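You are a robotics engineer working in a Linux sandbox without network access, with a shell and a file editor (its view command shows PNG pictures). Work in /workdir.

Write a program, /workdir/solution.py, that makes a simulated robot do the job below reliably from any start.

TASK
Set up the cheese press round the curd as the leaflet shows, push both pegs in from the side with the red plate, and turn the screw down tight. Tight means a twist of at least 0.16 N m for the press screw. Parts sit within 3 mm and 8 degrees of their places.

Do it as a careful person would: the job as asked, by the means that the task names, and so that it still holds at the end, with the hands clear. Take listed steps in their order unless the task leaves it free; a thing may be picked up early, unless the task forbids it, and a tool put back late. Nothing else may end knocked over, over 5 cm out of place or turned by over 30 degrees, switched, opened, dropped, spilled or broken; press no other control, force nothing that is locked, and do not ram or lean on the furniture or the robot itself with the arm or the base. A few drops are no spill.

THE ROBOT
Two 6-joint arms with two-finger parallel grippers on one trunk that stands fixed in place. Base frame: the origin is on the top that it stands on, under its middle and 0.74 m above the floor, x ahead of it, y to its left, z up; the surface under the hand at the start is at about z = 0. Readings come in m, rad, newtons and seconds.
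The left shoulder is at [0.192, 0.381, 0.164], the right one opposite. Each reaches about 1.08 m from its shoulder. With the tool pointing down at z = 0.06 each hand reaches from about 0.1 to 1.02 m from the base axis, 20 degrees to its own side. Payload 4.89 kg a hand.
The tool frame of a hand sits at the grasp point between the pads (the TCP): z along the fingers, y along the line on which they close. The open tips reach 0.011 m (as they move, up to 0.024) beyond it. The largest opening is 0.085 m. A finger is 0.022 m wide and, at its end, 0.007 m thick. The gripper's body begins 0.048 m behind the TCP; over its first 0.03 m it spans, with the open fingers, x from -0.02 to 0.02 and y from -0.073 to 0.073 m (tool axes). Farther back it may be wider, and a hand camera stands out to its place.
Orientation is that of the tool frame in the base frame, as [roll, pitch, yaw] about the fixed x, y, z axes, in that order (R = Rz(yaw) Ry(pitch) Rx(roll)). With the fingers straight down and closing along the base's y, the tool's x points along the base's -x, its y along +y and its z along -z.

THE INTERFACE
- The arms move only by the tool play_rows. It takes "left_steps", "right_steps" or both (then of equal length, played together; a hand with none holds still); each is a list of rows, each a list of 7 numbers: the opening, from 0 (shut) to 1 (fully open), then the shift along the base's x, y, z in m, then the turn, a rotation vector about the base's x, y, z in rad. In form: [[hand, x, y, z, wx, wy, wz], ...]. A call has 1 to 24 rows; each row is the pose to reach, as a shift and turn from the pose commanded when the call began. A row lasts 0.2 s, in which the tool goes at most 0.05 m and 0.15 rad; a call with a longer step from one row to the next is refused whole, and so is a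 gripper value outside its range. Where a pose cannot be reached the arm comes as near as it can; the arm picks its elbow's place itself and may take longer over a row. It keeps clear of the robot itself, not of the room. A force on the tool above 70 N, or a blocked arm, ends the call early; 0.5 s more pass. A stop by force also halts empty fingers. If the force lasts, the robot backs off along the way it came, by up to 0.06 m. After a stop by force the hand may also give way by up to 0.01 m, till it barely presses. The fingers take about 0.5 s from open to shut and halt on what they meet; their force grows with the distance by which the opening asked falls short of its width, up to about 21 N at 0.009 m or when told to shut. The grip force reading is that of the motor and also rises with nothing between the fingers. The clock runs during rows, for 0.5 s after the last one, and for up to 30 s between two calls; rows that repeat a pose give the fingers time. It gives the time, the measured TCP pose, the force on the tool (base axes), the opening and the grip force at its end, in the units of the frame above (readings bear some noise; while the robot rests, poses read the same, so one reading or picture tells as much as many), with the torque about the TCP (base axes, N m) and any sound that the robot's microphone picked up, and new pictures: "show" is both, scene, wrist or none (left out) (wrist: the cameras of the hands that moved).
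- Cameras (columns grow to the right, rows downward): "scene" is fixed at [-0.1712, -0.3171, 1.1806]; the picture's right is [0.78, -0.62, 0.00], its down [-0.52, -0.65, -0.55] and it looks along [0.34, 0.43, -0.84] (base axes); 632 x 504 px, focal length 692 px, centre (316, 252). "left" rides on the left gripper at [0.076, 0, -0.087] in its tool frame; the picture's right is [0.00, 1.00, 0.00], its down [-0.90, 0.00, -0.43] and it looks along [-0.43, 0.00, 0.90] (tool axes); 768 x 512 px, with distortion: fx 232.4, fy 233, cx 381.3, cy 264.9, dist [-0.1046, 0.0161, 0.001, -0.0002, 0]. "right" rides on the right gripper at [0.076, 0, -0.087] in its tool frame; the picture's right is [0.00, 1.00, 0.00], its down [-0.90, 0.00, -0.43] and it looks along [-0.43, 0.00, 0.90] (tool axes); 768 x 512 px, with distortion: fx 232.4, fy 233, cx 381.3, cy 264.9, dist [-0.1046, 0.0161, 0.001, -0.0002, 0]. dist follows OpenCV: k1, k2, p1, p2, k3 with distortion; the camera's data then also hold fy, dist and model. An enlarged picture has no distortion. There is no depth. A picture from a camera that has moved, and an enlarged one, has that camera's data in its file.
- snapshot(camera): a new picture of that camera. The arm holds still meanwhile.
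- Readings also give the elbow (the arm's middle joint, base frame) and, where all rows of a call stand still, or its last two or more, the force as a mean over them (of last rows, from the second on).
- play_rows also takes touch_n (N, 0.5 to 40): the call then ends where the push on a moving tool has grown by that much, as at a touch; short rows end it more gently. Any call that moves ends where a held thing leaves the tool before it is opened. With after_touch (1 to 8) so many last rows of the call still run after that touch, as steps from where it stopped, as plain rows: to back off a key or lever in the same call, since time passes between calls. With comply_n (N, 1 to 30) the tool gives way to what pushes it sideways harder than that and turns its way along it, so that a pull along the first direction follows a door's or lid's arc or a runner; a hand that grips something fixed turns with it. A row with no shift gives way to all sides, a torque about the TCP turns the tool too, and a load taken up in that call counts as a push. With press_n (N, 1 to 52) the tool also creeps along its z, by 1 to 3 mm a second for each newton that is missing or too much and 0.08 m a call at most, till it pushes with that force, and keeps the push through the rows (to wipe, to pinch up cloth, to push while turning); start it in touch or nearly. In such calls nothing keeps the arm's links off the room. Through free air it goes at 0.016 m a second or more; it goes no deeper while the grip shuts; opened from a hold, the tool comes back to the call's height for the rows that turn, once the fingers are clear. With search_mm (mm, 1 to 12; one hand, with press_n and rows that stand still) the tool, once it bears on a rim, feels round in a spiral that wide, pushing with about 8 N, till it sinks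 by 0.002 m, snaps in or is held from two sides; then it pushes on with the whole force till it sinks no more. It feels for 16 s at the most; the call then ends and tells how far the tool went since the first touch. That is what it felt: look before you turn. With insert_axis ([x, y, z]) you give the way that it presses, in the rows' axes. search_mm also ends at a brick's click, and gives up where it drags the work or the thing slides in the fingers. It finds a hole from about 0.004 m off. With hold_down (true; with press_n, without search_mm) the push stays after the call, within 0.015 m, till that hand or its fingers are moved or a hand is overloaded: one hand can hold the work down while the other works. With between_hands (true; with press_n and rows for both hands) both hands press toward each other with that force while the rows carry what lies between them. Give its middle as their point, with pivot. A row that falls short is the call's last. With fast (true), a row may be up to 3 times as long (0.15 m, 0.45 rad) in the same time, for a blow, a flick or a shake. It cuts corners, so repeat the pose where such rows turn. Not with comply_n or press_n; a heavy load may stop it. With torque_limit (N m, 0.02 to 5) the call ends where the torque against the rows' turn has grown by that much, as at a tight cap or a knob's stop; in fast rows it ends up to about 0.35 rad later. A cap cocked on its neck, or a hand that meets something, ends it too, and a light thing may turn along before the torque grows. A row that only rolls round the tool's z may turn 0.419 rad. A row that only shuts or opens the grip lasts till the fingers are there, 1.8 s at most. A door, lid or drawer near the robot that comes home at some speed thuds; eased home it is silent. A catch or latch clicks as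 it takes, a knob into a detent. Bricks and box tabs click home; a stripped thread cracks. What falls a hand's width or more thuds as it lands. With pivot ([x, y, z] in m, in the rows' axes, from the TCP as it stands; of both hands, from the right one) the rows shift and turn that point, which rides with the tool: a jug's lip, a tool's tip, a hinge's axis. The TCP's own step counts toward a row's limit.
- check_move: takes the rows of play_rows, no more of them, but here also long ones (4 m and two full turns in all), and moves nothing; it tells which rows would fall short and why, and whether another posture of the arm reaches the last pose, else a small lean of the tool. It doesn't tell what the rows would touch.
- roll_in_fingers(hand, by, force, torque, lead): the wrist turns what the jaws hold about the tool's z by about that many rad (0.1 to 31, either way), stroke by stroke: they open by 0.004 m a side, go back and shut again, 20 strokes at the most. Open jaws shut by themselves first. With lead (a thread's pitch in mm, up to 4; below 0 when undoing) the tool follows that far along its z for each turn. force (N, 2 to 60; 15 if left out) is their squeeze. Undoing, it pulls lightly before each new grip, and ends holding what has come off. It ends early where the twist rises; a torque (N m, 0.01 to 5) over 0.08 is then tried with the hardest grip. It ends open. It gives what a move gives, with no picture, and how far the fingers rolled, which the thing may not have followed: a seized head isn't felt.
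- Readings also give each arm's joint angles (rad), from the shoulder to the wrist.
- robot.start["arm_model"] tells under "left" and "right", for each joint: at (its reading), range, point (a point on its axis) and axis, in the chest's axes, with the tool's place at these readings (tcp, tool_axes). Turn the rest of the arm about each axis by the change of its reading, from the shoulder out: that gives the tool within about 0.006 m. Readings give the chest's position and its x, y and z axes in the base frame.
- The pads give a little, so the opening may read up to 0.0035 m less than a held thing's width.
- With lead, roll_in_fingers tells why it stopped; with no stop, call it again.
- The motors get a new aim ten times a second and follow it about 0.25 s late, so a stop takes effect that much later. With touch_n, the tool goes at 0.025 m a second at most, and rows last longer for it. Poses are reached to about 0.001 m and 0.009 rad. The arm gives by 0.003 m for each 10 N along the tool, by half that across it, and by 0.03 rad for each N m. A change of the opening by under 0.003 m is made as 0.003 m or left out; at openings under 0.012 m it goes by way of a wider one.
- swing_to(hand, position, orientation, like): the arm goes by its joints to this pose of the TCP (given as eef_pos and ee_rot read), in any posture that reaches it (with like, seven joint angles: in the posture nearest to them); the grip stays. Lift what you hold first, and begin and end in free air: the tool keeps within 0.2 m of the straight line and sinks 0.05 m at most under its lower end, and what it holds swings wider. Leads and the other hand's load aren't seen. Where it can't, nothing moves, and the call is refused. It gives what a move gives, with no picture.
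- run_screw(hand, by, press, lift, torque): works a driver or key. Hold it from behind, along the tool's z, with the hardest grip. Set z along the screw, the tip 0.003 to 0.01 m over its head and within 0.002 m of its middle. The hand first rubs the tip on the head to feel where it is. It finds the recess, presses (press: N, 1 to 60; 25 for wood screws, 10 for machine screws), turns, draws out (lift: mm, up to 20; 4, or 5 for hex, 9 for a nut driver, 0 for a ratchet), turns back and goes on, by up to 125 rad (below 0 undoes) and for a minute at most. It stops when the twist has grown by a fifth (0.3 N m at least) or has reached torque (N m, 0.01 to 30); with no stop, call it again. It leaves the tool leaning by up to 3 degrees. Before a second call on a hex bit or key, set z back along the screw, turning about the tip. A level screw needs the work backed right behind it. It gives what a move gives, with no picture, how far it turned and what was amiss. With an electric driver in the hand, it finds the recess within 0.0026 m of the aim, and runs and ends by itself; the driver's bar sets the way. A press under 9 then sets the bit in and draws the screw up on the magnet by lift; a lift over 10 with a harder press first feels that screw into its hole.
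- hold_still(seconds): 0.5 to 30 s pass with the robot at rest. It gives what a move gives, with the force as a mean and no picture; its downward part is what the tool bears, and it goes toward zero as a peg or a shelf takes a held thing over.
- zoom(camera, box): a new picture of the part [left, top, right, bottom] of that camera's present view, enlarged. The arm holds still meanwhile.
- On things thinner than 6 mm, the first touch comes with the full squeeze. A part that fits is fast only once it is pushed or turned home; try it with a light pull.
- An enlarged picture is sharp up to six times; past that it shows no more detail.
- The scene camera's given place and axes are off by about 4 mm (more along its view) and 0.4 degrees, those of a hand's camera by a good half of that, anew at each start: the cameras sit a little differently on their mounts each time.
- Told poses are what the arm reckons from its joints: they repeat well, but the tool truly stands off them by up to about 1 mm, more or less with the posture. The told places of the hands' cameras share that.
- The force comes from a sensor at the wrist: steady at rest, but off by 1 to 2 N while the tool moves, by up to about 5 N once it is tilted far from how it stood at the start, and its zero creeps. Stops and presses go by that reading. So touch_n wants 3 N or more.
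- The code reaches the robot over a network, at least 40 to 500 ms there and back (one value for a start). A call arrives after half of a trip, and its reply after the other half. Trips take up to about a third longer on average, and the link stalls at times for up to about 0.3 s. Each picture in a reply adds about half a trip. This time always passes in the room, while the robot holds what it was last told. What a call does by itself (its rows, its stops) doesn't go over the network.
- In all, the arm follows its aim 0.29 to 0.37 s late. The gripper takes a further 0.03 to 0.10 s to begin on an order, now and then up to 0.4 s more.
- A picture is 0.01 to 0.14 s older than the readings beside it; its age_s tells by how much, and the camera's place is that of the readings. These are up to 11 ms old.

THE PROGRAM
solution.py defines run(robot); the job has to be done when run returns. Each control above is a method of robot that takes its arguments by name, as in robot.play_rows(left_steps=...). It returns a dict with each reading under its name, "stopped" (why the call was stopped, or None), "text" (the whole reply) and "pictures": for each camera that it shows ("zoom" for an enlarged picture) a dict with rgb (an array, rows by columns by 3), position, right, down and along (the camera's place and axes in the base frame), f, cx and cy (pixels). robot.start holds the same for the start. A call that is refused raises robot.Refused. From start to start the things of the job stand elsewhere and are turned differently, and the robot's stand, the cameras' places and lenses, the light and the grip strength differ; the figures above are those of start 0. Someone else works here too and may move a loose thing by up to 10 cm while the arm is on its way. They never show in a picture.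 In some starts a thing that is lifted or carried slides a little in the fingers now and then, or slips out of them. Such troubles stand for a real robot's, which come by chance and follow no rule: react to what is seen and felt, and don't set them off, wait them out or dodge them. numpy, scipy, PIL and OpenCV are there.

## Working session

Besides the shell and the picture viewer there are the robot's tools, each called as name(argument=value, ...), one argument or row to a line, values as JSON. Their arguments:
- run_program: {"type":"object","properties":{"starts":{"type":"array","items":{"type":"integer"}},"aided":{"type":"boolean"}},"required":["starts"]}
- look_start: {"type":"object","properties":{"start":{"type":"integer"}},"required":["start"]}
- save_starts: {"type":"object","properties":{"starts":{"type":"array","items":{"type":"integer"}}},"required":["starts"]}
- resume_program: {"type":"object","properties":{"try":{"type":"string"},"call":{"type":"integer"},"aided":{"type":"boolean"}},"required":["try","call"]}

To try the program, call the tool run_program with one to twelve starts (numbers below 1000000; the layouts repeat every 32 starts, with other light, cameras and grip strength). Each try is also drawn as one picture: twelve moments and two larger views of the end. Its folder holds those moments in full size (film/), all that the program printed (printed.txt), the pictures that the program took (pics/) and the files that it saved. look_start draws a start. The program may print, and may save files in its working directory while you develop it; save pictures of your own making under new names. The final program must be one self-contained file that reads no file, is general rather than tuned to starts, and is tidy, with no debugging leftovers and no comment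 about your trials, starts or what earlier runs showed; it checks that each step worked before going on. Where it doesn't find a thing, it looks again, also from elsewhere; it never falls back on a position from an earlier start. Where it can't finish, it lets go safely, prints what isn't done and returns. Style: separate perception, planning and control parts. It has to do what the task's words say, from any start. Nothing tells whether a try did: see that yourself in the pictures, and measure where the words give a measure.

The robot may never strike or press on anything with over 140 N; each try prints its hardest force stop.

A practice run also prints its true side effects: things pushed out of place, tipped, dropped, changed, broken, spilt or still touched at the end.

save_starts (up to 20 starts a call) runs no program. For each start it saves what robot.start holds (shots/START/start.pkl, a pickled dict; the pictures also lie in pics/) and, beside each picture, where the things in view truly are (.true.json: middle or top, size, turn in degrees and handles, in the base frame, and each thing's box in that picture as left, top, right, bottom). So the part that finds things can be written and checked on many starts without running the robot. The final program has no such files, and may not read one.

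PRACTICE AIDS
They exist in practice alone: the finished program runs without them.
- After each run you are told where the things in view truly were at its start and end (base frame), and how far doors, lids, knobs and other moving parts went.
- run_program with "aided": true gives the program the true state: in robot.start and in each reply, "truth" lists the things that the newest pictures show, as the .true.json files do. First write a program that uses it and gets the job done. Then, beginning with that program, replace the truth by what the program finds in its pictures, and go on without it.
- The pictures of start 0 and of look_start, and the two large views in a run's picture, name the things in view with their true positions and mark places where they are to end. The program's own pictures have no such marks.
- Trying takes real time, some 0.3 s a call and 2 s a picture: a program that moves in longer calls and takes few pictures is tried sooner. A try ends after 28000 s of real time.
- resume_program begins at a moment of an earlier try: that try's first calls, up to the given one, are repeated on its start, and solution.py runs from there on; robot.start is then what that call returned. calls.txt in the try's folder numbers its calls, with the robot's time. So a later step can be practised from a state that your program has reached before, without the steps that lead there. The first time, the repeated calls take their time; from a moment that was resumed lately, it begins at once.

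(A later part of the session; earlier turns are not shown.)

```bash
cd /workdir && wc -l src/*.py dev/*.py && ls runs | tail
```

```text
    12 src/00_head.py
    81 src/10_geometry.py
   291 src/20_solids.py
   100 src/22_robot_shapes.py
   121 src/24_parts.py
   231 src/30_camera.py
   240 src/34_finder.py
   204 src/40_scene.py
    85 src/50_kinematics.py
   115 src/52_routes.py
    71 src/54_grasps.py
    95 src/55_places.py
   178 src/56_transfers.py
   220 src/60_arm.py
   137 src/70_looking.py
   255 src/80_skills.py
   114 src/90_main.py
     7 dev/build.py
    28 dev/devkit.py
    32 dev/dims.py
    16 dev/draw.py
     2 dev/ed.py
    47 dev/exp1.py
    54 dev/exp2.py
    28 dev/exp3.py
    20 dev/exp4.py
    25 dev/exp5.py
    13 dev/exp6.py
    13 dev/exp7.py
    31 dev/exphead.py
   100 dev/expkit.py
    14 dev/kin_test.py
     5 dev/load.py
     7 dev/m15.py
    15 dev/m7.py
    52 dev/measure.py
    44 dev/mock.py
    12 dev/mont.py
    15 dev/offline.py
    17 dev/plan_test.py
    45 dev/qlib.py
    30 dev/rz.py
    92 dev/spy.py
    11 dev/surv.py
    19 dev/t.py
    13 dev/t2.py
    15 dev/t3.py
    18 dev/t4.py
    15 dev/truth.py
    44 dev/why.py
  3449 total
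022_start2
022_start4
022_start6
022_start7
022_start9
023_start14
023_start7
024_start14
024_start3
024_start7
```

```bash
cd /workdir && cat src/80_skills.py src/90_main.py
```

```text
# ======================================================================================
# Control: handling the parts
# ======================================================================================

CURD_GAP = 0.0515
TIGHT = 0.3


def close_to(A, B, length, angle):
    return distance(A, B) < length and np.linalg.norm(rotvec_between(A, B)) < angle


def carrying_speed(arm):
    return 0.4 if arm.load.thing.kind == "curd" else 0.7


def observe(arm, thing):
    """Looks at a loose thing from where the hand is, and for it if it isn't where it was."""
    scene, views = arm.rig.scene, [arm.look(thing.corners, 0.012)]
    if scene.refit(thing, views, least=SURE) < SURE and not scene.relocate(thing, views + [arm.look()]):
        where, thing.T = thing.middle, None
        raise Trouble(f"the {thing.kind} is not where it was seen", where)


def approach(arm, thing, grasp, tool):
    """Brings the open fingers round a thing, looking at it on the way."""
    arm.grip(grasp.gap)
    for _ in range(3):
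        hold = inverse(grasp_frame(thing)) @ tool
        arm.move_to(tool @ shift(0, 0, -STANDOFF))
        observe(arm, thing)
        if close_to(grasp_frame(thing) @ hold, tool, 4 * MM, 0.07):
            arm.go(grasp_frame(thing) @ hold @ shift(0, 0, -0.035), 0.4)
            observe(arm, thing)
            if close_to(grasp_frame(thing) @ hold, tool, 5 * MM, 0.09):
                tool = grasp_frame(thing) @ hold
                arm.go(tool @ shift(0, 0, -0.028), 0.3)
                if arm.go(tool, 0.08, touch_n=5) and distance(arm.tool, tool) > 2.5 * MM:
                    raise Trouble(f"the fingers met something beside the {thing.kind}", thing.middle)
                return
            arm.withdraw()
        cost, tool = best_pick(arm, thing, grasp)
        if not np.isfinite(cost):
            break
    raise Trouble(f"the {thing.kind} has to be taken another way")


def take(arm, thing, grasp, tool):
    """Picks a thing up and measures how it sits in the hand."""
    approach(arm, thing, grasp, tool)
    held, where = inverse(arm.tool) @ thing.T, thing.middle
    arm.grip(CURD_GAP if thing.kind == "curd" else 0.0)
    if thing.kind != "curd" and not -4 * MM < arm.gap - grasp.width < 3 * MM:
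        arm.grip(grasp.gap)
        raise Trouble(f"the fingers did not shut on the {thing.kind} as they should", where)
    if thing.kind == "post" and abs(arm.gap - grasp.width) > 1.1 * MM:
        held = held @ tipped(90, Z)
    arm.load, thing.T, thing.held = Load(thing, held), None, True
    start = arm.aim
    if arm.go(shift(0.014 * Z) @ start, 0.1, touch_n=12):
        arm.go(start, 0.1, touch_n=12)
        let_go(arm)
        raise Trouble(f"the {thing.kind} is caught on something", where)
    arm.go(shift(LIFT * Z) @ start, 0.4)
    measure_load(arm, [look_at_load(arm)])


def look_at_load(arm):
    return arm.look(apply(arm.tool @ arm.load.T, skin_of(arm.load.thing.kind)[0][::7]))


def measure_load(arm, views):
    """Updates how the load sits in the hand, from views taken where the hand is now."""
    thing, held = arm.load
    sighting = fit_held(thing.kind, arm.tool @ held, arm.tool, views, arm.rig.scene.scenery())
    if sighting.score < 0.4:
        raise arm.lost() if thing.kind == "curd" else Trouble(f"the {thing.kind} has shifted in the hand")
    arm.load = Load(thing, inverse(arm.tool) @ sighting.T)


def sight_place(arm, place):
    """Measures the load and the press afresh; gives the place as it then turns out."""
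    scene, thing = arm.rig.scene, arm.load.thing
    skin = skin_of(thing.kind)[0][::7]
    points = apply(arm.tool @ arm.load.T, skin)
    leading = points[points @ place.way > (points @ place.way).max() - 0.03]
    views = [arm.look(np.vstack([leading, leading + (place.T[:3, 3] - (arm.tool @ arm.load.T)[:3, 3]) / 2]), 0.012),
             arm.look(np.vstack([points, scene.base.corners]))]
    measure_load(arm, views)
    if place.side is None:
        return place
    load = [(thing.body, arm.tool @ arm.load.T)]
    if scene.refit(scene.base, views, 0.003, load=load, least=SURE) < SURE:
        if not scene.relocate_press(views + [arm.look()], load):
            raise Trouble("the base is not where it was seen", scene.base.middle)
    for support in supports_of(scene, thing.kind, place.side):
        scene.refit(support, views, 0.0015, 0.5, load)
    return place_of(scene, thing.kind, place.side)


def tool_for(arm, place, spin, back):
    """The tool's pose that holds the load `back` short of its place."""
    return shift(-back * place.way) @ place.T @ spin @ inverse(arm.load.T)


def hover(arm, place):
    """Carries the load to just before its place; gives that place as last seen, and the load's turn in it."""
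    for _ in range(4):
        cost, spin = best_place(arm, arm.load, arm.gap, place)
        if not np.isfinite(cost):
            break
        arm.move_to(tool_for(arm, place, spin, place.entry + HOVER), carrying_speed(arm))
        place = sight_place(arm, place)
        if close_to(tool_for(arm, place, spin, place.entry + HOVER), arm.aim, 8 * MM, 0.08):
            return place, spin
    raise Trouble(f"the {arm.load.thing.kind} can't be brought to its place as it is held")


def push_in(arm, place, spin, aside):
    """Moves the load into its place, harder if it sticks; gives how far short of home it ends."""
    kind = arm.load.thing.kind
    arm.go(shift(aside) @ tool_for(arm, place, spin, place.entry - 2 * MM), 0.2)
    if kind == "curd":
        arm.go(tool_for(arm, place, spin, 0.7 * MM), 0.08)
    beyond = MM if kind == "peg" else 7 * MM
    for force in FITS[kind].pushes if place.side is not None else FITS[kind].pushes[:1]:
        arm.go(shift(aside) @ tool_for(arm, place, spin, -beyond), 0.05, touch_n=force)
        if misfit(kind, arm.tool @ arm.load.T, place)[0] < 1.5 * MM:
            break
    return misfit(kind, arm.tool @ arm.load.T, place)[0]


def let_go(arm, spin=np.eye(4)):
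    """Opens the fingers and draws the hand back."""
    thing, held = arm.load
    thing.T, thing.held, arm.load = arm.tool @ held @ inverse(spin), False, None
    arm.grip(released_gap(thing.kind, BODIES["curd"].high[0] * 2 if thing.kind == "curd" else arm.gap))
    arm.go(arm.aim @ shift(0, 0, -0.025), 0.15)
    arm.go(arm.aim @ shift(0, 0, 0.025 - STANDOFF), 0.4)


def deliver(arm, place):
    """Takes the load to its place, lets go, and checks by eye how it sits."""
    scene, thing = arm.rig.scene, arm.load.thing
    place, spin = hover(arm, place)
    for attempt in range(5):
        arm.go(tool_for(arm, place, spin, place.entry), 0.3)
        place = sight_place(arm, place)
        if not close_to(tool_for(arm, place, spin, place.entry), arm.aim, 4 * MM, 0.05):
            arm.go(shift(-HOVER * place.way) @ arm.aim, 0.3)
            place, spin = hover(arm, place)
            continue
        aside = place.T[:3, :3] @ apply(turn(Z, 2.1 * attempt), 0.7 * MM * X) * (attempt > 1)
        if push_in(arm, place, spin, aside) < (FITS[thing.kind].slack * MM if place.side is not None else 0.01):
            break
        arm.go(shift(((tool_for(arm, place, spin, place.entry + 3 * MM) - arm.aim)[:3, 3] @ place.way) * place.way) @ arm.aim, 0.1)
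    else:
        arm.go(shift(-HOVER * place.way) @ arm.aim, 0.3)
        raise Trouble(f"the {thing.kind} would not go into its place")
    let_go(arm, np.eye(4) if thing.kind == "screw" else spin)
    seen = scene.refit(thing, [arm.look(thing.corners)], 0.003, 1.5) > DOUBTFUL
    if not seen or (place.side is not None and not seat(scene, thing)):
        raise Trouble(f"the {thing.kind} does not seem to sit right", thing.middle)


def set_aside(arm):
    """Puts the load down on a free spot of the table."""
    thing = arm.load.thing
    for place in table_places(arm.rig.scene, thing, arm.tool[:3, 3]):
        if np.isfinite(best_place(arm, arm.load, arm.gap, place)[0]):
            place, spin = place, best_place(arm, arm.load, arm.gap, place)[1]
            if arm.travel(tool_for(arm, place, spin, place.entry + 0.04), carrying_speed(arm)):
                break
    arm.go(shift(-lowest_point(thing.kind, arm.tool @ arm.load.T) * Z - (-MM if thing.kind == "curd" else 0.02) * Z) @ arm.aim,
           0.08, touch_n=4)
    let_go(arm)
    return thing.middle


def peg_gap(scene, peg):
    return misfit("peg", peg.T, place_of(scene, "peg", peg.side))[0]


def push_home(rig, peg):
    """Pushes a peg's head up to the beam with the shut fingers."""
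    scene = rig.scene
    way = place_of(scene, "peg", peg.side).way
    chosen = best_hand(rig, lambda arm: best_push(arm, peg, way))
    if not chosen:
        raise Trouble("no hand can get behind the peg")
    arm, tool, parking = chosen
    arm.other.park(parking)
    arm.grip(0.0)
    behind = shift(-(peg_gap(scene, peg) + 6 * MM) * way) @ tool
    arm.move_to(behind @ shift(0, 0, -0.05))
    arm.go(behind, 0.2)
    arm.go(shift(1.5 * MM * way) @ tool, 0.03, touch_n=4)
    arm.go(behind, 0.2)
    arm.go(behind @ shift(0, 0, -STANDOFF), 0.4)
    peg.T = shift(peg_gap(scene, peg) * way) @ peg.T
    check_peg(arm, peg)


def check_peg(arm, peg):
    scene = arm.rig.scene
    views = [arm.look(peg.corners, 0.025)]
    for thing in supports_of(scene, "peg", peg.side):
        scene.refit(thing, views, 0.002, 0.3)
    if scene.refit(peg, views, 0.003, 0.5) < DOUBTFUL:
        raise Trouble("a peg is not where it was put", peg.middle)


def screw_gap(scene):
    """How far the screw's tip stands over the pressure block."""
    block = scene.fitted("block")
    return scene.fitted("screw").T[2, 3] - apply(block.T, block.body.high[2] * Z)[2]


def tighten(rig):
    """Turns the screw down till it resists with the twist TIGHT."""
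    scene, screw, gap = rig.scene, rig.scene.fitted("screw"), 0.066
    chosen = best_hand(rig, lambda arm: best_knob_grip(arm, screw, gap))
    if not chosen:
        raise Trouble("no hand can get at the screw")
    arm, tool, parking = chosen
    arm.other.park(parking)
    arm.grip(gap)
    arm.move_to(shift(STANDOFF * Z) @ tool)
    check_screw(arm, screw)
    tool = pose(tool[:3, :3], [*place_of(scene, "screw").T[:2, 3], screw.T[2, 3] + SCREW_KNOB + 0.009])
    arm.go(shift(0.03 * Z) @ tool, 0.3)
    if arm.go(tool, 0.08, touch_n=5):
        raise Trouble("the fingers met the screw's knob", screw.middle)
    for _ in range(6):
        stopped = arm.roll(25, TIGHT, SCREW_PITCH)
        if stopped:
            break
    screw.T = shift((arm.tool[2, 3] - tool[2, 3]) * Z) @ screw.T
    arm.grip(gap)
    arm.go(shift(STANDOFF * Z) @ arm.aim, 0.3)
    check_screw(arm, screw)
    if not stopped or "torque asked for" not in stopped:
        raise Trouble(f"the screw did not come tight ({stopped})")
    if screw_gap(scene) > 3 * MM:
        raise Trouble("the screw is stuck above the block", screw.middle)


def check_screw(arm, screw):
    scene, beam = arm.rig.scene, arm.rig.scene.fitted("beam")
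    views = [arm.look(screw.corners), arm.look(beam.corners)]
    scenery = scene.scenery([screw])
    best = best_of(settle("screw", screw.T @ tipped(degrees, Z), views, scenery, 0.002, 3) for degrees in (0, 15, 30, 45))
    if best.score < DOUBTFUL or scene.refit(beam, views, 0.002, 0.5) < DOUBTFUL:
        raise Trouble("the screw is not where it was put", screw.middle)
    screw.T = best.T
# ======================================================================================
# The job
# ======================================================================================


class Job:
    """Works through the leaflet, always doing what the state of the press calls for next."""

    PATIENCE = 8

    def __init__(self, rig):
        self.rig, self.scene = rig, rig.scene
        self.transfer, self.failed, self.doubtful = None, [], []
        self.troubles, self.pushes = Counter(), Counter()
        self.tight = False

    def remaining(self):
        """What is still to be done, in words."""
        todo = [f"the {part.kind} is not fitted" for part in self.scene.parts[1:] if not part.fitted]
        todo += ["a peg is not pushed home" for _ in self.loose_pegs(3 * MM)]
        return todo + ["the screw is not tight"] * (not self.tight)

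    def loose_pegs(self, gap):
        return [peg for peg in self.scene.of_kind("peg")
                if peg.fitted and all(supports_of(self.scene, "peg", peg.side)) and peg_gap(self.scene, peg) > gap]

    def carry_out(self):
        explore(self.rig)
        while self.remaining() or self.doubtful:
            try:
                self.recover()
                self.step()
            except Trouble as trouble:
                self.note(trouble)

    def note(self, trouble):
        print(f"trouble: {trouble}")
        kind = next_kind(self.scene)
        self.troubles[kind] += 1
        if self.troubles[kind] > self.PATIENCE * max(KIT.count(kind), 1):
            raise Unfinished(str(trouble))
        self.failed += [self.transfer] * (self.transfer is not None)
        self.doubtful += [trouble.where] * (trouble.where is not None)

    def recover(self):
        """After a trouble: frees the hands, then looks again where there is doubt."""
        transfer, self.transfer = self.transfer, None
        for arm in self.rig.arms:
            if transfer or self.doubtful:
                arm.withdraw()
            if arm.load and transfer and not self.doubtful and sum(t is transfer for t in self.failed) < 2 and transfer.place.side is not None:
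                self.transfer = transfer
                measure_load(arm, [look_at_load(arm)])
                deliver(arm, place_of(self.scene, transfer.thing.kind, transfer.place.side))
                self.transfer = None
            elif arm.load:
                self.doubtful.append(set_aside(arm))
        while self.doubtful:
            look_again(self.rig, self.doubtful.pop())

    def step(self):
        scene, kind = self.scene, next_kind(self.scene)
        pegs = [peg for peg in self.loose_pegs(3 * MM if self.tight else MM) if self.pushes[peg] < 3]
        if any(seat(scene, part) for part in scene.loose() if part.kind == kind):
            return
        if pegs:
            self.pushes[pegs[0]] += 1
            push_home(self.rig, pegs[0])
        elif kind:
            self.fetch(kind)
        elif not self.tight:
            tighten(self.rig)
            self.tight = True
            self.doubtful.append(scene.fitted("beam").middle)
        elif self.remaining():
            raise Unfinished("a peg would not go in further")

    def fetch(self, kind):
        """Makes one transfer towards fitting a part of this kind."""
        if not any(part.kind == kind for part in self.scene.loose()):
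            search_table(self.rig, [])
        parts = [part for part in self.scene.loose() if part.kind == kind]
        if not parts:
            raise Unfinished(f"the {kind} was not found")
        self.transfer = transfer = plan_step(self.rig, kind, self.failed)
        if not transfer:
            raise Trouble(f"no way was found to take the {kind}", parts[0].middle)
        transfer.arm.other.park(transfer.parking)
        take(transfer.arm, transfer.thing, transfer.grasp, transfer.tool)
        deliver(transfer.arm, transfer.place)
        if kind == "peg" and transfer.thing.fitted:
            check_peg(transfer.arm, transfer.thing)
        self.transfer = None

    def leave(self):
        """Puts down whatever is still held and takes both hands clear."""
        for arm in self.rig.arms:
            with suppress(Trouble):
                arm.withdraw()
                if arm.load:
                    set_aside(arm)
        for arm in self.rig.arms:
            with suppress(Trouble):
                arm.park()


def run(robot):
    job = Job(Rig(robot))
    try:
        job.carry_out()
    except (Trouble, Unfinished) as reason:
        print(f"giving up: {reason}")
    job.leave()
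    print("not done: " + "; ".join(job.remaining()) if job.remaining() else "the press is set up, pegged and tight")
```

```bash
cd /workdir && cat src/00_head.py src/40_scene.py src/55_places.py src/56_transfers.py
```

```text
"""Assemble the cheese press round the curd, peg the beam and turn the screw down tight."""

import itertools
from collections import Counter, namedtuple
from contextlib import contextmanager, suppress
from functools import cached_property, lru_cache

import cv2
import numpy as np
from scipy import ndimage
from scipy.spatial import cKDTree
from scipy.spatial.transform import Rotation
# ======================================================================================
# Perception: what is known of the table
# ======================================================================================

OPEN_PADS = Body([Block((-0.011, 0.04255, -0.027), (0.011, 0.04915, 0.0104), place=turn(Z, a)) for a in (0, np.pi)],
                 spacing=1.5 * MM)


class Thing:
    """A thing of a known kind. T is its pose, or None while it is in a hand or its whereabouts are unknown.

    A part that sits in the press is `fitted`; `side` then tells the two posts and the two pegs apart."""

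    def __init__(self, kind):
        self.kind, self.body = kind, BODIES[kind]
        self.T, self.held, self.fitted, self.side = None, False, False, 0

    @property
    def middle(self):
        return apply(self.T, self.body.middle)

    @property
    def corners(self):
        return corners_of(self.body, self.T)


class Scene:
    """The kit's parts, the other known things, and a map of whatever else stands on the table."""

    LOW, HIGH, CELL = np.array([-0.1, -0.95, 0.0]), np.array([0.7, 0.9, 0.4]), 0.005
    WALL = 0.715

    def __init__(self, bases):
        self.parts = [Thing(kind) for kind in KIT]
        self.bystanders = [Thing(kind) for kind in BYSTANDERS]
        self.base = self.parts[0]
        self.stand = stand_capsules(bases)
        self.left_edge = 0.45
        self.heights = self.clutter = None

    def known(self, ignore=()):
        return [thing for thing in self.parts + self.bystanders if thing.T is not None and thing not in ignore]

    def scenery(self, ignore=()):
        return [(thing.body, thing.T) for thing in self.known(ignore)]

    def of_kind(self, *kinds):
        return [thing for thing in self.parts + self.bystanders if thing.kind in kinds]

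    def missing(self):
        return [part for part in self.parts if part.T is None and not part.held]

    def loose(self):
        return [part for part in self.parts[1:] if part.T is not None and not part.fitted]

    def fitted(self, kind, side=0):
        return next((part for part in self.parts if part.fitted and part.kind == kind and part.side == side), None)

    def press(self):
        return [self.base] + [part for part in self.parts if part.fitted]

    def move_press(self, T):
        """Puts the base at a new pose, together with all that sits on it."""
        change = T @ inverse(self.base.T)
        for part in self.press():
            part.T = change @ part.T

    def distance(self, points, within, ignore=()):
        """How far points are from things, the wall and the doorway beside the table; a lower bound beyond `within`."""
        flat = points.reshape(-1, 3)
        within = np.broadcast_to(within, points.shape[:-1]).ravel()
        free = np.minimum(self.WALL - flat[:, 0], np.maximum(flat[:, 0] - 0.03, self.left_edge + 0.12 - flat[:, 1]))
        low = np.flatnonzero(flat[:, 2] < 0.29 + within)
        if self.clutter is not None:
            cells = (flat[low] - self.LOW) / self.CELL
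            free[low] = np.minimum(free[low], ndimage.map_coordinates(self.clutter, cells.T, order=1, mode="nearest"))
        for thing in self.known(ignore):
            offset = flat[low] - thing.middle
            near = low[np.einsum("ij,ij->i", offset, offset) < (thing.body.radius + within[low]) ** 2]
            if len(near):
                free[near] = np.minimum(free[near], thing.body.depth(apply(inverse(thing.T), flat[near]), within[near]))
        return free.reshape(points.shape[:-1])

    # ---- finding things anew

    def find(self, things, views, least, low=LOW, high=HIGH, propped=False):
        """Looks in the views for those of the things whose whereabouts are unknown."""
        things = [thing for thing in things if thing.T is None and not thing.held]
        kinds = [thing.kind for thing in things]
        for sighting in find_things(views, kinds, self.known(), low[:2], high[:2], least, propped) if things else ():
            next(thing for thing in things if thing.kind == sighting.kind and thing.T is None).T = sighting.T

    def take_stock(self, views):
        """Finds all things in views of the whole table: first the plainest, which serve to align the cameras."""
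        for thing in self.known():
            thing.T = None
        self.find(self.of_kind("base", "hoop", "dish", "drainer", "holder", "saucer"), views, 0.58)
        landmarks = {thing: resting_guess(thing.kind, thing.T) for thing in self.known()}
        if len(landmarks) > 2:
            fit_edges(list(landmarks.values()), views, (), (5 * MM, 2.5 * MM, 1.5 * MM), list({view.camera for view in views}))
        for thing, guess in landmarks.items():
            thing.T = guess.T
        self.find(self.of_kind("leaflet", "beam", "base"), views, 0.55)
        for least in (0.65, 0.52):
            self.find(self.parts + self.bystanders, views, least)
        self.map_rest(views)

    def map_rest(self, views):
        """Maps the table's left edge and all that is not among the known things."""
        self.left_edge, heights = map_table(views, self.known(), self.LOW[:2], self.HIGH[:2], self.CELL)
        self.set_clutter(heights)

    def set_clutter(self, heights):
        """Takes heights over the table's cells as obstacles, except where known things stand."""
        covered = np.zeros(heights.shape, np.uint8)
        for thing in self.known():
            cells = np.round((apply(thing.T, skin_of(thing.kind)[0]) - self.LOW) / self.CELL).astype(np.int32)
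            cv2.fillConvexPoly(covered, cv2.convexHull(cells[:, [1, 0]].copy()), 1)
        self.heights = np.where(ndimage.binary_dilation(covered, iterations=3), 0, heights)
        solid = np.arange(0, self.HIGH[2], self.CELL) < self.heights[..., None]
        self.clutter = ((ndimage.distance_transform_edt(~solid) - 0.5) * self.CELL).astype(np.float32) if solid.any() else None

    # ---- keeping known things up to date

    def refit(self, thing, views, spread=0.01, give=1.0, load=(), least=DOUBTFUL):
        """Fits a thing from its last pose, keeps the result if it is believable, and gives its score."""
        give *= 6 if leans(thing.kind, thing.T) and not thing.fitted else 1
        sighting = settle(thing.kind, thing.T, views, self.scenery([thing]) + list(load), spread, give)
        if sighting.score > least:
            if thing is self.base:
                self.move_press(sighting.T)
            thing.T = sighting.T
        return sighting.score

    def relocate(self, thing, views):
        """Looks for a loose thing at and near its last pose; tells whether it was found."""
        scenery, middle = self.scenery([thing]), thing.middle[:2]
        best = best_of([polish(settle(thing.kind, thing.T, views, scenery), views, scenery)]
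                       + find_things(views, [thing.kind], self.known([thing]), middle - 0.25, middle + 0.25, DOUBTFUL))
        if best.score > DOUBTFUL:
            thing.T = best.T
        return best.score > DOUBTFUL

    def relocate_press(self, views, load=()):
        """Looks for the base, with all that sits on it, at and near its last pose; tells whether it was found."""
        last, others = self.base.T, self.known(self.press())
        riders = [(part.body, inverse(last) @ part.T) for part in self.press()[1:]]
        layers = Layers(views, [unexplained(view, others) for view in views], last[:2, 3] - 0.3, last[:2, 3] + 0.3)

        def fit(T):
            for spread in (0.01, 0.003):
                scenery = self.scenery(self.press()) + list(load) + [(body, T @ rider) for body, rider in riders]
                sighting = settle("base", T, views, scenery, spread)
                T = sighting.T
            return sighting

        starts = [T if T[:3, 0] @ last[:3, 0] > 0 else T @ turn(Z, np.pi)
                  for _, T, _ in candidates(layers, "base", rests_of("base")[0], 4)]
        best = best_of(fit(T) for T in [last] + starts)
        if best.score > DOUBTFUL:
            self.move_press(best.T)
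        return best.score > DOUBTFUL

    def calibrate(self, camera, carrier, views):
        """Fits a camera's mount to views of the base and of the open pads; tells whether the result is sound."""
        before = camera.correction
        base = resting_guess("base", self.base.T)
        pads = Guess(OPEN_PADS, np.eye(4), [0.4 * MM, 0.1 * MM, 0.5 * MM, 0.002, 0.002, 0.002], np.eye(4), carrier)
        fit_edges([base, pads], views, self.scenery([self.base]), (6 * MM, 3 * MM, 1.5 * MM, MM, 0.6 * MM), [camera])
        if base.support < SURE:
            camera.correction = before
            return False
        self.move_press(base.T)
        return True

    def review(self, views, low=LOW, high=HIGH):
        """Brings up to date what fresh views show of a region: things may have been moved, knocked or dropped."""
        def showing(thing):
            near = nearest_views(views, thing.kind, thing.T, self.scenery([thing]), 4)
            return near if len(near) > 1 and np.all((thing.middle > low) & (thing.middle < high)) else []

        def colours_agree(thing, least):
            return colour_match(thing.kind, thing.T, showing(thing), self.scenery([thing])) > least

        if self.base.T is not None and showing(self.base) and self.refit(self.base, showing(self.base), 0.003, least=SURE) < SURE:
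            self.relocate_press(views)
        for part in self.press()[:0:-1]:
            covered = part.kind in ("drainer", "curd", "follower") and part is not self.press()[-1]
            if not covered and showing(part) and not colours_agree(part, 0.25):
                part.T, part.fitted = None, False
            elif part.kind in ("beam", "peg", "screw") and showing(part):
                self.refit(part, showing(part), 0.002, 0.5)
        doubted = {}
        for thing in self.known(self.press()):
            if showing(thing) and self.refit(thing, showing(thing)) < 0.6:
                doubted[thing] = thing.T if colours_agree(thing, 0.5) else None
                thing.T = None
        for least, propped in ((0.65, False), (0.6, True), (0.52, False)):
            self.find(self.missing() + [thing for thing in doubted if thing in self.bystanders], views, least, low, high, propped)
        for thing, T in doubted.items():
            if thing.T is None and T is not None and all(overlap(Sighting(thing.kind, T, 0), o) < 0.1 for o in self.known()):
                thing.T = T
        if self.heights is not None:
            self.set_clutter(self.heights)
# ======================================================================================
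# Planning: where the parts belong
# ======================================================================================

Place = namedtuple("Place", "T way entry side")
Place.__doc__ = "A part's goal pose, and the way it moves into it and from how far; `side` is None for a spot on the table."

Fit = namedtuple("Fit", "entry play slack pushes")
Fit.__doc__ = """How a part goes in: its travel (mm), the room for opening the fingers (mm), how far short of home it
may be let go (mm), and the pushes to try on it (N)."""

FITS = {"dish": Fit(10, 3.7, 2, (4,)), "drainer": Fit(10, 1.7, 2, (4, 7)), "curd": Fit(18, 4, 3, ()),
        "hoop": Fit(41, 4, 2, (4, 7)), "follower": Fit(21, 4, 2.5, (4,)), "block": Fit(17, 4, 2.5, (4, 7)),
        "post": Fit(29, 8, 2, (4, 9, 16)), "beam": Fit(53, 6, 2, (4, 8, 14)), "peg": Fit(42, 4, 22, (5,)),
        "screw": Fit(50, 4, 24, (4, 8))}

# For each part on the press's axis: the part that centres it, and its height over that part in millimetres.
STACK = {"dish": ("base", 36), "drainer": ("dish", 3.8), "curd": ("drainer", 5), "hoop": ("drainer", 5),
         "follower": ("hoop", 36), "block": ("follower", 21.3), "screw": ("beam", -16.3)}


def supports_of(scene, kind, side):
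    """The parts besides the base that settle where a part has to go."""
    if kind == "peg":
        return [scene.fitted("post", side), scene.fitted("beam")]
    return [] if kind in ("dish", "post", "beam") else [scene.fitted(STACK[kind][0])]


def place_of(scene, kind, side=0):
    """Where a part belongs in the press as it stands."""
    base, supports, way = scene.base.T, supports_of(scene, kind, side), -Z
    if kind == "post":
        T = base @ shift(side * POST_SPAN, 0, BASE_TOP - POST_FOOT)
    elif kind == "beam":
        T = base @ shift((BASE_TOP - POST_FOOT + POST_SHOULDER) * Z)
    elif kind == "peg":
        post, beam = supports
        hole, way = apply(post.T, POST_HOLE * Z), unit(beam.T[:3, 1] * [1, 1, 0])
        to_beam_side = (apply(beam.T, [side * POST_SPAN, -BEAM_SIDE, 0]) - hole) @ way
        T = frame(hole + (to_beam_side + PEG_SHAFT) * way, -way, base[:3, 0])
    else:
        T = frame(apply(supports[0].T if supports else base, STACK[kind][1] * MM * Z), Z, base[:3, 0])
    return Place(T, way, FITS[kind].entry * MM, side)


def open_places(scene, kind):
    return [place_of(scene, kind, side) for side in ((-1, 1) if KIT.count(kind) > 1 else (0,)) if not scene.fitted(kind, side)]


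def next_kind(scene):
    """The kind of part that the leaflet calls for next, or None once all are in."""
    return next((kind for kind in KIT[1:] if not all(part.fitted for part in scene.of_kind(kind))), None)


def misfit(kind, T, place):
    """How a part at the pose T stands off a place: short of home along the way in, across that way, and in angle."""
    middle = BODIES[kind].middle
    offset = apply(place.T, middle) - apply(T, middle)
    short = offset @ place.way
    axes = (2, 0) if kind in FOLDS else (2,)
    angle = max(angle_between(T[:3, a] * (np.sign(T[:3, a] @ place.T[:3, a]) if a == 0 or kind in ("curd", "hoop") else 1),
                              place.T[:3, a]) for a in axes)
    return short, np.linalg.norm(offset - short * place.way), angle


def seat(scene, part):
    """Books a part as fitted if it sits in one of its open places; tells whether it does."""
    kind = part.kind
    for place in open_places(scene, kind):
        short, across, angle = misfit(kind, part.T, place)
        if (-(0.014 if kind == "screw" else 3 * MM) < short < (FITS[kind].slack + 0.5) * MM
                and across < (1.6 * MM if kind in ("dish", "curd") else 2.5 * MM) and angle < np.radians(6)):
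            if kind not in ("peg", "screw"):
                aside = (part.middle - apply(place.T, part.body.middle)) * [1, 1, 0]
                part.T = shift(aside * (kind in STACK)) @ place.T
            part.fitted, part.side = True, place.side
            return True
    return False


def table_places(scene, thing, near):
    """Places on the bare table where a thing could be set down, the roomiest and nearest first."""
    spots = np.array(list(itertools.product(np.arange(0.1, 0.52, 0.02), np.arange(-0.5, scene.left_edge - 0.08, 0.02), [0.01])))
    room = np.min([scene.distance(spots, 0.25, [thing])] + [capsule.depth(spots) - 0.03 for capsule in scene.stand], 0)
    merit = np.minimum(room, thing.body.radius + 0.06) - 0.1 * np.linalg.norm(spots - near * [1, 1, 0], axis=1)
    for _ in range(6):
        spot = spots[np.argmax(merit)]
        merit[np.linalg.norm(spots - spot, axis=1) < 0.09] = -1
        for rest in rests_of(thing.kind)[:-1 if thing.kind == "peg" else None]:
            if thing.kind in ("peg", "screw") and rest[2, 2] > 0.99:
                continue
            for yaw in np.arange(1 if abs(rest[2, 2]) > 0.99 and thing.kind not in FOLDS else 8) * 3 * np.pi / 4:
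                T = shift(*spot[:2], 0) @ turn(Z, yaw) @ rest
                if scene.distance(apply(T, skin_of(thing.kind)[0][::5]), 0.03, [thing]).min() > 0.015:
                    yield Place(T, -Z, 0.008, None)
# ======================================================================================
# Planning: which hand takes which part, and how
# ======================================================================================

STANDOFF, LIFT, HOVER = 0.075, 0.06, 0.02

Transfer = namedtuple("Transfer", "cost arm thing grasp tool place parking")


def slide(poses, directions, distances):
    """For each pose, the poses shifted along its direction by the distances."""
    moved = np.repeat(poses[:, None], len(distances), 1)
    moved[..., :3, 3] += np.asarray(distances)[:, None] * np.reshape(directions, (-1, 1, 3))
    return moved


def best_tool(kinematics, tools, checks):
    """The cost and index of the best of the tool poses; each check is a mover and the lines it must pass."""
    room = np.where(tools[:, 2, 2] < 0.1, 1.0, -1.0)
    for mover, lines, credit in checks:
        live = room >= 0
        if live.any():
            found = mover.room_on(lines[live])
            room[live] = np.minimum(room[live], np.where(found < 0, found, found + credit))
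    q = kinematics.solve(tools)
    strain = 0.03 * np.abs(q[:, 5]) + 2 * np.maximum(np.abs(q[:, 5]) - 2.6, 0) + np.maximum(0.7 - q[:, 2], 0)
    crowding = 1.5 * (1 - np.clip(room / 0.012, 0, 1)) ** 2
    cost = np.where(room < 0, np.inf, crowding + strain + 0.8 * (1 + tools[:, 2, 2]) + 0.5 * np.abs(tools[:, 2, 1]))
    return cost.min(), int(np.argmin(cost))


def grasp_frame(thing):
    """A thing's pose, less the roll of a round thing that lies on its side."""
    T = thing.T
    return frame(T[:3, 3], T[:3, 2], Z) if thing.kind not in FOLDS and abs(T[2, 2]) < 0.9 else T


def best_pick(arm, thing, grasp):
    """The cost of the best way for an arm to take a thing with a grasp, and the tool's pose for it."""
    tools = grasp_frame(thing) @ symmetries(thing.kind) @ grasp.T
    tools = tools[(tools[:, 2, 2] < -0.35) & (np.abs(tools[:, 2, 1]) < 0.4)]
    if not len(tools):
        return np.inf, None
    cost, best = best_tool(arm.kinematics, tools, [
        (arm.mover(grasp.gap, None, [thing]), slide(tools, -tools[:, :3, 2], np.linspace(0, STANDOFF, 7)), 0),
        (arm.mover(grasp.width, None, [thing]), tools[:, None], 0),
        (arm.mover(grasp.width, Load(thing, inverse(grasp.T))), slide(tools, Z, np.linspace(LIFT, 0.025, 4)), 0.004)])
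    return cost, tools[best]


def released_gap(kind, width):
    return min(width + 2 * FITS[kind].play * MM, FULL_GAP)


def best_place(arm, load, width, place):
    """The cost of the best way to bring a load to its place, and the turn of the part's own that goes with it."""
    turns = symmetries(load.thing.kind)
    tools = place.T @ turns @ inverse(load.T)
    opened = arm.mover(released_gap(load.thing.kind, width), None, [load.thing])
    cost, best = best_tool(arm.kinematics, tools, [
        (opened, slide(tools, -tools[:, :3, 2], np.linspace(0, STANDOFF, 6)), 0),
        (arm.mover(width, None, [load.thing]), slide(tools, -place.way, np.linspace(0, place.entry, 5)), 0),
        (arm.mover(width, load), slide(tools, -place.way, [place.entry + HOVER]), 0.004)])
    return cost, turns[best]


def plan_transfer(arms, things, places, failed=()):
    """The best way of taking one of the things to one of the places, or None; `failed` ones cost more."""
    best = None
    for grasp in grasps_for(things[0].kind):
        if best and grasp.cost > best.cost - 0.6:
            break
        for arm, thing in itertools.product(arms, things):
            cost, tool = best_pick(arm, thing, grasp)
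            cost += grasp.cost + 0.7 * sum(t.arm is arm and t.thing is thing and t.grasp is grasp for t in failed)
            for place in places:
                if cost < (best.cost if best else np.inf):
                    far = distance(tool, place.T) + np.linalg.norm(place.T[:2, 3] - arm.kinematics.base[:2])
                    total = cost + 0.3 * far + best_place(arm, Load(thing, inverse(grasp.T)), grasp.width, place)[0]
                    if total < (best.cost if best else np.inf):
                        best = Transfer(total, arm, thing, grasp, tool, place, arm.other.planned_parking)
    return best


@contextmanager
def imagined(thing, T):
    """Within this, a thing is taken to be somewhere else, or nowhere."""
    true, thing.T = thing.T, T
    try:
        yield
    finally:
        thing.T = true


def can_pick(arms, thing):
    return any(np.isfinite(best_pick(arm, thing, grasp)[0]) for grasp in grasps_for(thing.kind) for arm in arms)


def plan_staging(arms, scene, thing, helps, failed):
    """A transfer of a thing to a spot on the table such that `helps()` is then true, or None."""
    if can_pick(arms, thing):
        for spot in table_places(scene, thing, (thing.middle + scene.base.middle) / 2):
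            transfer = plan_transfer(arms, [thing], [spot], failed)
            if transfer:
                with imagined(thing, spot.T):
                    if helps():
                        return transfer
    return None


def plan_step(rig, kind, failed):
    """The next transfer towards fitting a part of this kind: into the press, to a handier spot, or of what is in its way."""
    scene, arms = rig.scene, rig.arms
    loose = scene.loose()
    things, places = [part for part in loose if part.kind == kind], open_places(scene, kind)

    def direct():
        return plan_transfer(arms, things, places, failed)

    def staged():
        return next(filter(None, (plan_staging(arms, scene, thing, direct, failed) for thing in things)), None)

    def cleared():
        def free():
            return any(can_pick(arms, thing) for thing in things)

        def gap_to(blocker):
            return min(np.linalg.norm(blocker.middle - thing.middle) for thing in things + [scene.base])

        helps = direct if free() else free
        for blocker in sorted((part for part in loose if part not in things), key=gap_to)[:5]:
            with imagined(blocker, None):
                blocks = helps()
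            transfer = blocks and plan_staging(arms, scene, blocker, helps, failed)
            if transfer:
                return transfer
        return None

    options = []
    for extra, plan in ((0.0, direct), (3.5, staged), (7.0, cleared)):
        for further, pans in ((0.0, Arm.PARKING), (2.5, Arm.PARKING_FAR_OUT)):
            if things and all(cost > extra + further + 1 for cost, _ in options):
                with rig.arms_parked(pans):
                    transfer = plan()
                options += [(transfer.cost + extra + further, transfer)] if transfer else []
    return min(options, key=lambda option: option[0])[1] if options else None


def best_hand(rig, plan):
    """The arm for which `plan(arm)`, a cost and a tool pose, comes out best, with that pose and the other arm's parking."""
    for pans in (Arm.PARKING, Arm.PARKING_FAR_OUT):
        with rig.arms_parked(pans):
            options = [(*plan(arm), arm, arm.other.planned_parking) for arm in rig.arms]
        cost, tool, arm, parking = min(options, key=lambda option: option[0] + 0.5 * distance(option[1], option[2].tool))
        if np.isfinite(cost):
            return arm, tool, parking
    return None


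def best_push(arm, peg, way):
    """The cost of the best pose in which the shut finger tips meet the head of a peg that is home, and that pose."""
    head = apply(place_of(arm.rig.scene, "peg", peg.side).T, PEG_LENGTH * Z) - 2 * MM * Z
    tools = []
    for tilt, side in itertools.product(np.radians([15, 35, 0, 55]), (1, -1)):
        R = frame((0, 0, 0), np.sin(tilt) * way - np.cos(tilt) * Z, -side * way)
        tools.append(shift(head - apply(R, [-side * 0.011, 0, finger_reach(0)])) @ R)
    tools, mover = np.array(tools), arm.mover(0, None, [peg])
    behind = shift(-(FITS["peg"].slack + 6) * MM * way) @ tools
    cost, best = best_tool(arm.kinematics, tools, [(mover, slide(tools, -way, np.linspace(0, 0.03, 4)), 0),
                                                   (mover, slide(behind, -tools[:, :3, 2], np.linspace(0, STANDOFF, 5)), 0)])
    return cost, tools[best]


def best_knob_grip(arm, screw, gap):
    """The cost of the best pose for turning the screw's knob from above, and that pose."""
    tools = shift(apply(screw.T, (SCREW_KNOB + 0.009) * Z)) @ TOOL_DOWN @ symmetries("screw")
    cost, best = best_tool(arm.kinematics, tools, [(arm.mover(gap, None, [screw]), slide(tools, Z, np.linspace(-0.01, STANDOFF, 6)), 0)])
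    return cost, tools[best]
```

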